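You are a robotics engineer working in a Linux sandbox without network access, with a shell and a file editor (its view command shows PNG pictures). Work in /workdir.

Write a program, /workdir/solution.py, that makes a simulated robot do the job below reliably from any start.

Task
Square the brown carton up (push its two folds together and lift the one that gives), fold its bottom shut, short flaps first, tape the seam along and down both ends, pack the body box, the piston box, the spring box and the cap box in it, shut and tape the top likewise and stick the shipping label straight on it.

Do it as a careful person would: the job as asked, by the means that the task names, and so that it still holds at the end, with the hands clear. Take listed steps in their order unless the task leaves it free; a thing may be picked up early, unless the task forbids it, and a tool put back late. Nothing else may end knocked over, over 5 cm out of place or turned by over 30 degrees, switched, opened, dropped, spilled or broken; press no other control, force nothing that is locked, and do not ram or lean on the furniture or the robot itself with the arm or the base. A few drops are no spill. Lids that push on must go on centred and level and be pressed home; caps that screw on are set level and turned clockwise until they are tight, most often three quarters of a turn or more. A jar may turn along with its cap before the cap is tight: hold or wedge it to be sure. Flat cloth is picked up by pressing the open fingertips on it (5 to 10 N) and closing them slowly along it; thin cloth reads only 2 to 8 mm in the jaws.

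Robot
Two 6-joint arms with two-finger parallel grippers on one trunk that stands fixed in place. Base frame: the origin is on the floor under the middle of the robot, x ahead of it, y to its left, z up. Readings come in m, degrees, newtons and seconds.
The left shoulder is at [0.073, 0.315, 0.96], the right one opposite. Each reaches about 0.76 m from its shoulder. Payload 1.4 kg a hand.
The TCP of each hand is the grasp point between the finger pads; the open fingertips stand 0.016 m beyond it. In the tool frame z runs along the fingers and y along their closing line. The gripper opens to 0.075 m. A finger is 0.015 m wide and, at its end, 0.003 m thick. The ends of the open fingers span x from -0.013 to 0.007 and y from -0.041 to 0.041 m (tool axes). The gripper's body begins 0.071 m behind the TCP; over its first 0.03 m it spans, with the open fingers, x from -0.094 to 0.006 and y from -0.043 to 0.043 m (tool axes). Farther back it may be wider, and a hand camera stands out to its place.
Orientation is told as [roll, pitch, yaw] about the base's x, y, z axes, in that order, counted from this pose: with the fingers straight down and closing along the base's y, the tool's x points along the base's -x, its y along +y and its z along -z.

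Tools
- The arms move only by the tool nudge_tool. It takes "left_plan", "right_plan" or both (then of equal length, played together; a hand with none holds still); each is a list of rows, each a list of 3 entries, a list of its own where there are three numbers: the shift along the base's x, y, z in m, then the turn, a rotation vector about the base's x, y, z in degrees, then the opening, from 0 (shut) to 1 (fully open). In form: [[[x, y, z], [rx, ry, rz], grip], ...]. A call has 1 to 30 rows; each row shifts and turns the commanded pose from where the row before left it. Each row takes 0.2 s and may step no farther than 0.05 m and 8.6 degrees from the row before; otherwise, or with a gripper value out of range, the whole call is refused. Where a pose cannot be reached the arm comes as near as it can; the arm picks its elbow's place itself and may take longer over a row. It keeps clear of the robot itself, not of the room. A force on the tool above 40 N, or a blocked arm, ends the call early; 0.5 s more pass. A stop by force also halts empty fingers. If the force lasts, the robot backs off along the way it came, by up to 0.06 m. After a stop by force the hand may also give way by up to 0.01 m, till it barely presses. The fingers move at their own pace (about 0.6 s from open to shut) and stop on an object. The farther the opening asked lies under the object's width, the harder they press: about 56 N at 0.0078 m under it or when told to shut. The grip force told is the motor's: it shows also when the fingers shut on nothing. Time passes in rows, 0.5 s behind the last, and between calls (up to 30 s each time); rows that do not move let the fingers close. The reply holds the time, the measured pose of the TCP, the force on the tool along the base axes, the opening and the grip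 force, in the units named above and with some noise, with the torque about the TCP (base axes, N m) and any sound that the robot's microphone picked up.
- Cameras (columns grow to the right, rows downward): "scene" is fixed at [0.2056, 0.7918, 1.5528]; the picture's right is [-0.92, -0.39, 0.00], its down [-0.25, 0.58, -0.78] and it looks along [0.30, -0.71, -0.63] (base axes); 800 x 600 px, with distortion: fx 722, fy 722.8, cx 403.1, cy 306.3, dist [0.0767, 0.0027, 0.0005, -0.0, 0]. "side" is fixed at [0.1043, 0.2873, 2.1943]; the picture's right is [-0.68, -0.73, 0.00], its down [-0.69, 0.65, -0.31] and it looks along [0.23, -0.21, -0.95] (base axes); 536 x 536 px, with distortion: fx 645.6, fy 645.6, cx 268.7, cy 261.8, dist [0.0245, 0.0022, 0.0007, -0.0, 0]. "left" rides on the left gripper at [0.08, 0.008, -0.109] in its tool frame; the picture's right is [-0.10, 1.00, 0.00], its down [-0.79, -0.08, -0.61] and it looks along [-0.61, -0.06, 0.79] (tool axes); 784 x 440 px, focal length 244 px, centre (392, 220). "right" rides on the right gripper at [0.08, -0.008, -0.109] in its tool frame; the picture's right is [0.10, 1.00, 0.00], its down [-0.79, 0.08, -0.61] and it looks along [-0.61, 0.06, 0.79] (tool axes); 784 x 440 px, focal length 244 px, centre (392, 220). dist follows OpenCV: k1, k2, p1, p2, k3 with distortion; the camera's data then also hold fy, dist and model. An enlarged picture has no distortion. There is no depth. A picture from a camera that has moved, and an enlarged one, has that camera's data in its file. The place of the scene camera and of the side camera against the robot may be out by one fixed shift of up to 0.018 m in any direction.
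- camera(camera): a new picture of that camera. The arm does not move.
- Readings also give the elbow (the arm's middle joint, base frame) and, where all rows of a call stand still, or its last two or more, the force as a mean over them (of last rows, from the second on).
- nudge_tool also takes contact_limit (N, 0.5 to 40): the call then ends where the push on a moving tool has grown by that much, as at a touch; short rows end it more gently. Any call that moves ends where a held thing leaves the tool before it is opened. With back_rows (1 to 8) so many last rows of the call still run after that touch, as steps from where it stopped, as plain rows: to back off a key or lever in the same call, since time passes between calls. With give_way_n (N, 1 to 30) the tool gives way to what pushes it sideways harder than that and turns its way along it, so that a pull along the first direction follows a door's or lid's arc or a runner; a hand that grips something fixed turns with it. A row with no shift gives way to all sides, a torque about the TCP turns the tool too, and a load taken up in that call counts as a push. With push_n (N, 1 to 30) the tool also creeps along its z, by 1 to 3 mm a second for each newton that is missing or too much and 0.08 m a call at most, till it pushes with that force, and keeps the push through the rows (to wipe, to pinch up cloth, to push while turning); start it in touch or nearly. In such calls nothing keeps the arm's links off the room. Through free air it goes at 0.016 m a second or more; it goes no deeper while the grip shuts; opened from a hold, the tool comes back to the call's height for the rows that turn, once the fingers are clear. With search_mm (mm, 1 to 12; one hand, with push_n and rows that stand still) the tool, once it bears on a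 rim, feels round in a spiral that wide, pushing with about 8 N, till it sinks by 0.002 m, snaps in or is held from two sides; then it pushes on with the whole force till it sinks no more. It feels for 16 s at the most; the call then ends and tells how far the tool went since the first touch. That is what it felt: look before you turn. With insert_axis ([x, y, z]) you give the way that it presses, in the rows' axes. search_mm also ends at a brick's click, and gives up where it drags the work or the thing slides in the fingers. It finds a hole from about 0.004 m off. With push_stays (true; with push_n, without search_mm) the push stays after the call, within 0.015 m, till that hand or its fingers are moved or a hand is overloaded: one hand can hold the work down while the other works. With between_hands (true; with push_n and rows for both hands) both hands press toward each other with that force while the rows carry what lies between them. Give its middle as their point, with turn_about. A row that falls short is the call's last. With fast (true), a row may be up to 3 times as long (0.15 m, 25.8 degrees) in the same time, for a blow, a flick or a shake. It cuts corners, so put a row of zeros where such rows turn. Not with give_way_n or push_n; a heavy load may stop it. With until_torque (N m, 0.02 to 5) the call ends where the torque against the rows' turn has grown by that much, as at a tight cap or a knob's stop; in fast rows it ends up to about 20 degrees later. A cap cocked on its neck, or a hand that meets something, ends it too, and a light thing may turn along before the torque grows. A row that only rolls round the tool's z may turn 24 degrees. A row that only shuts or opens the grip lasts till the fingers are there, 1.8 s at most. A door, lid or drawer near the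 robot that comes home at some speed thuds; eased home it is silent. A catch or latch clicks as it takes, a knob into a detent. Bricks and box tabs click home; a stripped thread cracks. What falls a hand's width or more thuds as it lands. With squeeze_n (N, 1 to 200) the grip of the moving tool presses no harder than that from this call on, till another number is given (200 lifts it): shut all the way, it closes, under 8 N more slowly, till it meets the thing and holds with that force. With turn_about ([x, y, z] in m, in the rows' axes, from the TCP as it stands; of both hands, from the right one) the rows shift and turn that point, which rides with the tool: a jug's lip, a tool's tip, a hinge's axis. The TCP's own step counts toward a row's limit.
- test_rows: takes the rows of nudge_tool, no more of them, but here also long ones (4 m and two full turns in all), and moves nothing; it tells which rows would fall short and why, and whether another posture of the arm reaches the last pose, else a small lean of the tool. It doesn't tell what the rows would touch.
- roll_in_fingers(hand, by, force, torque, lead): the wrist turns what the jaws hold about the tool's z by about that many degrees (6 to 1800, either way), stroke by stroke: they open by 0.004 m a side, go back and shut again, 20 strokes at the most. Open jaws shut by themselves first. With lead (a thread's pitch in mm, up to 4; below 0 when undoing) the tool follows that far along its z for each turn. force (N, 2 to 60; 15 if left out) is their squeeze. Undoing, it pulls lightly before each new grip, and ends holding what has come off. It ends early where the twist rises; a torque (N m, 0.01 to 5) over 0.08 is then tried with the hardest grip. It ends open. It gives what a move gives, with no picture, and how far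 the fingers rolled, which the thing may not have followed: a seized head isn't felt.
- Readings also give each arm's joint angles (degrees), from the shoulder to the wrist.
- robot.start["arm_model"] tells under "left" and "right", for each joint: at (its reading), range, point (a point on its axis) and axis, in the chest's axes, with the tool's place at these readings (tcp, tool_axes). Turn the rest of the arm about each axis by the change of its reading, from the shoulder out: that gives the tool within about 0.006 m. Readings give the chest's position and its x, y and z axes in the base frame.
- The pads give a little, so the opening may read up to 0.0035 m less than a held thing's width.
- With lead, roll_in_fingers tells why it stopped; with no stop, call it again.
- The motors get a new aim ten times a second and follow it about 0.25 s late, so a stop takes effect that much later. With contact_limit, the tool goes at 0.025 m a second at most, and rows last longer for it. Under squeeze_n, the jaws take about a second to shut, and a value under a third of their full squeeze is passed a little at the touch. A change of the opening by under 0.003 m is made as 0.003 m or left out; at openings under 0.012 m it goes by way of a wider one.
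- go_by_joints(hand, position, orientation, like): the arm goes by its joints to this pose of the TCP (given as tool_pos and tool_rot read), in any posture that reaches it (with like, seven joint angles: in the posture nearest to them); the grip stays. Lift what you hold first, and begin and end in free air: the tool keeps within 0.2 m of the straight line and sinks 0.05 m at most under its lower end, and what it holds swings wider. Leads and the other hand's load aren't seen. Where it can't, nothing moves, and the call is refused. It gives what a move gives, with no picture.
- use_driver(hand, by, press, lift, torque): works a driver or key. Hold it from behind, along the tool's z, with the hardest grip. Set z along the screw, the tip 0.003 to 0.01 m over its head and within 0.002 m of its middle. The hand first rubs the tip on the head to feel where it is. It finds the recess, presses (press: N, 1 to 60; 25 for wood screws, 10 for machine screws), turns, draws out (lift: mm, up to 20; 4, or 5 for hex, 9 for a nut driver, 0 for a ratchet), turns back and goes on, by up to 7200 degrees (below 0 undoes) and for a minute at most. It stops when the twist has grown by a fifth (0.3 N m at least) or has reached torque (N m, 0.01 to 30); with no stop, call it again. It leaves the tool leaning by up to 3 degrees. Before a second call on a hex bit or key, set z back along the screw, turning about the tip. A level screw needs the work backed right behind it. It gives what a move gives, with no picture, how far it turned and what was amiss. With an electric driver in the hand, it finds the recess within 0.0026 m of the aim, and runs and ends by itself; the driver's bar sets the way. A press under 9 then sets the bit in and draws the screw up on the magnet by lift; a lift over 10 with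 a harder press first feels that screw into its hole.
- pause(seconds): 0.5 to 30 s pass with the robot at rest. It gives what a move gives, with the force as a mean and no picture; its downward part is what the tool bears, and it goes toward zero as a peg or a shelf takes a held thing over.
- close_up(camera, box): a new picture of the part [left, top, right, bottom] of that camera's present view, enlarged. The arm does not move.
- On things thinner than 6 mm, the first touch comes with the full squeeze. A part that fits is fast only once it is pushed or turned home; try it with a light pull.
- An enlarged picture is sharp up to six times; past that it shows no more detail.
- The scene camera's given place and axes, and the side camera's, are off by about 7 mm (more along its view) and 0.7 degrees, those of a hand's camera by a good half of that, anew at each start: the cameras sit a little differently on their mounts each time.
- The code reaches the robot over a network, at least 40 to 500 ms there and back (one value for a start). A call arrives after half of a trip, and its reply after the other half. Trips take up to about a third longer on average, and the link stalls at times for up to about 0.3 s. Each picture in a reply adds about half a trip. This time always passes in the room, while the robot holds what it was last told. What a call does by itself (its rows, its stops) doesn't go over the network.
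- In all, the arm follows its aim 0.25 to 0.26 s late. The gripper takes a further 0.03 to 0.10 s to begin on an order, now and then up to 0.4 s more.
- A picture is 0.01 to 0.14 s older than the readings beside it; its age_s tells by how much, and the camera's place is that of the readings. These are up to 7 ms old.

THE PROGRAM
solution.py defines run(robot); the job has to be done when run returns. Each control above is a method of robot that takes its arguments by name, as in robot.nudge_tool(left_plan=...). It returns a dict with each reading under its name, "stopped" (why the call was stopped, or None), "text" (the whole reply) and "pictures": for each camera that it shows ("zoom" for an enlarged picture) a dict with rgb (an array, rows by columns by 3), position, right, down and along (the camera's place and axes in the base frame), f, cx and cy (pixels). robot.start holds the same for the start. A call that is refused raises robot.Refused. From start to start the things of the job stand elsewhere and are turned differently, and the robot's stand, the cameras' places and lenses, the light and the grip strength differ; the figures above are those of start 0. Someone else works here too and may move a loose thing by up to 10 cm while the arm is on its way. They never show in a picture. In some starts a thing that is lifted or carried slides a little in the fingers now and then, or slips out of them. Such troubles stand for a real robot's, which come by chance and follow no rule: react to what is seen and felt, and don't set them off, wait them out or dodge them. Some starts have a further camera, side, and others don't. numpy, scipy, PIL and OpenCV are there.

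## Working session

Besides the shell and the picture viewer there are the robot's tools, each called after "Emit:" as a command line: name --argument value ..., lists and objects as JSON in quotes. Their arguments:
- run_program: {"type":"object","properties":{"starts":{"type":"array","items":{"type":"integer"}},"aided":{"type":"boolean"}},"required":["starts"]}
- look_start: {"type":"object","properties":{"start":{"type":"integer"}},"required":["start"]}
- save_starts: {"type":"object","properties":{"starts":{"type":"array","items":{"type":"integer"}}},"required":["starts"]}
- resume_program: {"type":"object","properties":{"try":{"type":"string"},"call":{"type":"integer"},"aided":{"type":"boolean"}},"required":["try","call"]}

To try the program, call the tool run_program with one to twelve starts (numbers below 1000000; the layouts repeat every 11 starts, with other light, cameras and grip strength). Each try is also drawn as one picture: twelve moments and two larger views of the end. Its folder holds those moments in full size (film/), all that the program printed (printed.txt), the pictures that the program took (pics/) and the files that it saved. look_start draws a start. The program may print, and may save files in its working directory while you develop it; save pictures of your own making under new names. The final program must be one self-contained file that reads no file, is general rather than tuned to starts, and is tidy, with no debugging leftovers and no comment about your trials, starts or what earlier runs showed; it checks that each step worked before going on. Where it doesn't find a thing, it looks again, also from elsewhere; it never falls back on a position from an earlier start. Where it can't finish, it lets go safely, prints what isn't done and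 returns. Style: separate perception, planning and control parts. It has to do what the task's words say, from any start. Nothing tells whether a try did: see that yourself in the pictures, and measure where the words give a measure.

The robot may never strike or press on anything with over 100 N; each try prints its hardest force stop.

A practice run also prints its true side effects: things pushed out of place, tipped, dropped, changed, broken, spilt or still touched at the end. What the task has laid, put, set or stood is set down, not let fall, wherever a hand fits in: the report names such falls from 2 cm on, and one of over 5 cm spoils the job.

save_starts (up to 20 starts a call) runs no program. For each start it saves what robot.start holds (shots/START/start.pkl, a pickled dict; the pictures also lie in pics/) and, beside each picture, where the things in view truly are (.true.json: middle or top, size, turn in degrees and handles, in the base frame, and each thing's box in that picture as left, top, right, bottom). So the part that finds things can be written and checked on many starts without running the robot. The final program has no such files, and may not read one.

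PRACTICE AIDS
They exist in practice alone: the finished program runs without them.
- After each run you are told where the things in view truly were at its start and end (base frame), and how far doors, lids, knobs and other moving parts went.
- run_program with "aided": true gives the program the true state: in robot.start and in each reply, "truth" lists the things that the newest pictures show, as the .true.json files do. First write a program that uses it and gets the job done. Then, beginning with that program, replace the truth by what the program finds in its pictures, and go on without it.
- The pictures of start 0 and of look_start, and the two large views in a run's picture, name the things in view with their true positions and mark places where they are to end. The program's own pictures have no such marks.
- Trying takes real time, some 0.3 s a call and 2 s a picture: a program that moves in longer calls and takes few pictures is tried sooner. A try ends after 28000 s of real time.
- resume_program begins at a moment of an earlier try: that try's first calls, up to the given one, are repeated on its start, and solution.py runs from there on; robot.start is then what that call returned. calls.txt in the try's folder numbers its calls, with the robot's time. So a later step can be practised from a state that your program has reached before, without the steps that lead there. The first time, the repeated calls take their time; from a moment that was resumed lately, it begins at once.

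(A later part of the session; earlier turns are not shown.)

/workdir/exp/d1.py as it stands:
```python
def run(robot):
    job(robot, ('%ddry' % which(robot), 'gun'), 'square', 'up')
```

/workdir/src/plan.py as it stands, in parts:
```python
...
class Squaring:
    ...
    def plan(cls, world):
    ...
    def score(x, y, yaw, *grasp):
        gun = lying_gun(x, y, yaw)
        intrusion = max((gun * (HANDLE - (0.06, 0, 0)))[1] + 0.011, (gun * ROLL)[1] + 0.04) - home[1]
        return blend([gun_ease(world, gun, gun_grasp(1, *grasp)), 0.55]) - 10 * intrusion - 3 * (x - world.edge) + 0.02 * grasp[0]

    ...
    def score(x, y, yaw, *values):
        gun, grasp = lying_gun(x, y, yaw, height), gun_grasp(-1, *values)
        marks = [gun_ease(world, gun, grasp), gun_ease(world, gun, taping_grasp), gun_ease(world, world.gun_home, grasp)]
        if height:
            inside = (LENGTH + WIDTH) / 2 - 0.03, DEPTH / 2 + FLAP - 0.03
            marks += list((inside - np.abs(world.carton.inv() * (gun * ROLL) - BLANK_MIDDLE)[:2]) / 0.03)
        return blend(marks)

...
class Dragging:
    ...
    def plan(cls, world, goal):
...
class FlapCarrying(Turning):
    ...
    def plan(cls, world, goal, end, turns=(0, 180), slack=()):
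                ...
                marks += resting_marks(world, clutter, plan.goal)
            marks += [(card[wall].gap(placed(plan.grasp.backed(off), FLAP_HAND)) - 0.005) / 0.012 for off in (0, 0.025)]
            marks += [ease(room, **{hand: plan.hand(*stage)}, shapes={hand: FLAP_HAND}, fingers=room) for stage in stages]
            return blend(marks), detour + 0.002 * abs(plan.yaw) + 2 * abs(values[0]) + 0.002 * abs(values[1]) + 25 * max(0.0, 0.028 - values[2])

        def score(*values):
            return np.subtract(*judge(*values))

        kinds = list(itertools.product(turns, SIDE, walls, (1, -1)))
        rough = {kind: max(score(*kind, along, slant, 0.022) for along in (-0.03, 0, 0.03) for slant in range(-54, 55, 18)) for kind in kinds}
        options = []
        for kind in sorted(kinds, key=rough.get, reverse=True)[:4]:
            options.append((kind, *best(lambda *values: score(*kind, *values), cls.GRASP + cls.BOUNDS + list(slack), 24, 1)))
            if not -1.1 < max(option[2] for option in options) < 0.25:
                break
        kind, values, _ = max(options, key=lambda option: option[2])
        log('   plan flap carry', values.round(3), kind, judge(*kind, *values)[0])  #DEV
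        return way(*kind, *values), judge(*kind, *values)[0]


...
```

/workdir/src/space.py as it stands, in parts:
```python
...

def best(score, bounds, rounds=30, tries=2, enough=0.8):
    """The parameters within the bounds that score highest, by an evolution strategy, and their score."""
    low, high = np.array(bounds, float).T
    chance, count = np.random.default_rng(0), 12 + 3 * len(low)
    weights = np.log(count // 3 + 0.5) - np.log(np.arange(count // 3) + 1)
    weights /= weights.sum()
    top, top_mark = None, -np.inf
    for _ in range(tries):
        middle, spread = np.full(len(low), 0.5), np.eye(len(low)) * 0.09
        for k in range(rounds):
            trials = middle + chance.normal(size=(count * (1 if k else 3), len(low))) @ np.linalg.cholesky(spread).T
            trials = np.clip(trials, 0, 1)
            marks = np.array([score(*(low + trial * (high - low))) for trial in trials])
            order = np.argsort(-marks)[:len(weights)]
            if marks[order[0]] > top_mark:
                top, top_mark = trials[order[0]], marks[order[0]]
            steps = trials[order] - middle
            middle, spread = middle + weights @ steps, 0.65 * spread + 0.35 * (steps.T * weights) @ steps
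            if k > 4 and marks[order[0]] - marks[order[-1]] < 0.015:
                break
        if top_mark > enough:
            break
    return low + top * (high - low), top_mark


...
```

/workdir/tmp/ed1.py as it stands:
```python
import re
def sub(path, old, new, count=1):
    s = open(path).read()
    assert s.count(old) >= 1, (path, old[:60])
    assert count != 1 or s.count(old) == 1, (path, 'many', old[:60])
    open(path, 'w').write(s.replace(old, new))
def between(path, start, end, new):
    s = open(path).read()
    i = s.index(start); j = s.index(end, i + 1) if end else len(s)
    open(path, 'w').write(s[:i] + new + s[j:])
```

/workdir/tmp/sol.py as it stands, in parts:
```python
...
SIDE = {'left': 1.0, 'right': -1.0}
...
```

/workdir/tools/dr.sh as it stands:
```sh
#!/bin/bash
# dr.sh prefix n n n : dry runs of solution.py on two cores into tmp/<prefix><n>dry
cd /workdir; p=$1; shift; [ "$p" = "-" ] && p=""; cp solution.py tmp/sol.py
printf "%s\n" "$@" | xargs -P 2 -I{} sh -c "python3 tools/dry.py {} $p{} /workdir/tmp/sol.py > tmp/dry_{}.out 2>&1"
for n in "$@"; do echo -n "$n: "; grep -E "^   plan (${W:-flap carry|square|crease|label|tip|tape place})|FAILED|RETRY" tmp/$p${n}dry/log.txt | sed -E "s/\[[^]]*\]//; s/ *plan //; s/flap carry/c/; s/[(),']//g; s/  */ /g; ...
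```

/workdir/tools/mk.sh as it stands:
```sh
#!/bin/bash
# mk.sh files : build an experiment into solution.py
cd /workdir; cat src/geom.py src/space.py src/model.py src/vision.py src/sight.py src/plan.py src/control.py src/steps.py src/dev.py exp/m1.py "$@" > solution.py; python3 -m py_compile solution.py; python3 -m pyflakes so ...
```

```bash
cd /workdir; cat > tmp/e.py <<'EOF'
exec(open('tmp/ed1.py').read())
sub('src/space.py', '''def best(score, bounds, rounds=30, tries=2, enough=0.8):
    """The parameters within the bounds that score highest, by an evolution strategy, and their score."""''', '''def best(score, bounds, rounds=30, tries=2, enough=0.8, near=None):
    """The parameters within the bounds that score highest, by an evolution strategy, and their score. It can start near a guess."""''')
sub('src/space.py', "        middle, spread = np.full(len(low), 0.5), np.eye(len(low)) * 0.09\n", "        middle, spread = (np.full(len(low), 0.5), np.eye(len(low)) * 0.09) if near is None else ((near - low) / (high - low), np.eye(len(low)) * 0.03)\n")
between('src/plan.py', "        kinds = list(itertools.product(turns, SIDE, walls, (1, -1)))", "        kind, values, _ = max(options", '''        kinds, bounds = list(itertools.product(turns, SIDE, walls, (1, -1))), cls.GRASP + cls.BOUNDS + list(slack)
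        grasps = [(along, slant, 0.028) for along in (-0.03, 0, 0.03) for slant in range(-60, 61, 20)]
        rough = {kind: max((score(*kind, *grasp), grasp) for grasp in grasps) for kind in kinds}
        options = []
        for kind in sorted(kinds, key=rough.get, reverse=True)[:7]:
            guess = np.r_[rough[kind][1], np.mean(bounds[3:], axis=1)]
            options.append((kind, *best(lambda *values: score(*kind, *values), bounds, 24, 1, near=guess)))
            top = max(option[2] for option in options)
            if top > 0.1 or (top < -1.2 and len(options) > 2):
                break
''')
EOF
python3 tmp/e.py; tools/mk.sh exp/d1.py; sed -i "s/'gun'), 'square', 'up')/'gun'), 'square', 'up')/" exp/d1.py; time W="flap carry" tools/dr.sh u 1 2 3 4 6 7 9 0
```

```text
1: c 180 L back 1 -0.279;c 135 R L -1 0.005;c 0 L left -1 0.36;c 180 L left 1 0.598; margin -0.7 arms 
2: c 180 R L 1 -0.542;c 90 L left -1 -0.18;c 0 L left -1 -0.419;c 0 L front 1 1.197; margin  arms 
3: c 0 R back 1 0.089;c 315 R back 1 0.466;c 0 L left -1 1.196; margin  arms 
4: c 180 L back 1 -0.133;c 270 R back 1 0.326;c 0 R front -1 1.197; margin  arms 
6: c 0 R back 1 -0.495;c 0 R back 1 -0.252;c 0 R L -1 -0.301;c 0 L left -1 1.198; margin -8.0 arms 
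7: c 180 L back 1 -0.271;c 135 R L -1 -0.013;c 0 L left -1 0.315;c 180 L left 1 0.317; margin  arms 
9: c 180 L back 1 -0.144;c 135 R L -1 -0.052;c 0 R L -1 0.544;c 0 L back -1 -0.354;c 90 L back -1 0.699;c 0 L front 1 1.195; margin  arms 
0: c 0 L back -1 -0.136;c 315 R back 1 0.926;c 0 R front -1 1.194; margin  arms 
real	3m46.599s
user	7m19.575s
sys	0m0.570s
```

```bash
cd /workdir && ls && wc -l src/*.py exp/m1.py exp/j1.py && cat tools/mk.sh && cat exp/j1.py && cat exp/m1.py && free -m
```

```text
__pycache__
exp
old
pics
runs
shots
solution.py
src
start0
tmp
tools
   228 src/control.py
   132 src/dev.py
   216 src/geom.py
    10 src/keys.py
   120 src/model.py
   826 src/plan.py
   187 src/sight.py
   188 src/space.py
   834 src/steps.py
   259 src/vision.py
    70 src/world_dev.py
    46 exp/m1.py
     2 exp/j1.py
  3118 total
#!/bin/bash
# mk.sh files : build an experiment into solution.py
cd /workdir; cat src/geom.py src/space.py src/model.py src/vision.py src/sight.py src/plan.py src/control.py src/steps.py src/dev.py exp/m1.py "$@" > solution.py; python3 -m py_compile solution.py; python3 -m pyflakes solution.py 2>/dev/null | head
def run(robot):
    job(robot)
CP = []
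def begin(robot, resume=None):
    robot = Counted(robot)
    if resume:
        arms = Arms(robot); P = restore(*resume, arms)['packer']; P.arms = P.eyes.arms = arms; P.eyes.world = P.world; _CAMS['all'] = P.eyes.cameras.fixed
    else:
        P = Packer(robot); arms = P.arms
    WORLD.append(P.world)
    def cp(name):
        checkpoint(name, arms, {'packer': P})
    CP[:] = [cp]
    return P, arms, P.world, cp
def peek(P, hand, target, eye, name, radius=0.09):
    arms = P.arms
    arms.travel(P.world.room(), **{hand: plan_look(P.world.room(), hand, target, eye, arms.shape(hand))})
    _CAMS[hand] = arms.picture(hand); zoom(arms, hand, target, radius, name)
def peek_tape(P):
    rim = rim_of(P.world.carton)[0]
    peek(P, 'left', rim * vec(0.11, 0, -0.02), rim * vec(0.22, -0.10, 0.08), 'near')
    peek(P, 'left', rim * vec(-0.11, 0, -0.02), rim * vec(-0.19, -0.14, 0.08), 'far')
def job(robot, resume=None, first=0, last=None):
    go(begin(robot, resume)[0], first, last)
def go(P, first=0, last=None):
    names = [name for name, _ in P.steps()]
    try:
        for name, step in P.steps()[names.index(first) if first else 0:names.index(last) + 1 if last else None]:
            t = time.process_time(); step(); CP[0](name); log('   cpu', time.process_time() - t)
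    except (Failed, AssertionError) as e:
        log('!! FAILED', _N[0], e)
    except Exception:
        import traceback; log('!! FAILED', _N[0], traceback.format_exc())
if DRY:
    exec(open('/workdir/src/keys.py').read())
    def _survey(P):
        n = which(P.arms.robot); w = P.world; L = _LAYOUT[n % 11]; G = pickle.load(open('/workdir/tmp/worlds.pkl', 'rb'))
        for k, name in NAMES.items():
            w.note(k, Pose(*G[n % 11][k]) if n % 11 in G else Pose(L[name]['centre'], rot(Z, L[name]['yaw'])))
        w.edge, w.gun_home = w.tray.p[0] - 0.16, w.gun; P.arms.travel(UNKNOWN_ROOM, **REST)
    def _follow(E, name, *states, views=None):
        if states and E.world.opening < 5: E.world.opening = states[0][1]
        if E.world.opening == 88: E.world.opening = 90
        return True
    Packer.survey, Eyes.follow = _survey, _follow
    Packer.look_label = Packer.watch = lambda *a: None
    spy = lambda arms: None
    Eyes.patch = lambda *a: np.ones((4, 4), bool)
               total        used        free      shared  buff/cache   available
Mem:            3984         352        3550          13         309        3632
Swap:              0           0           0
```

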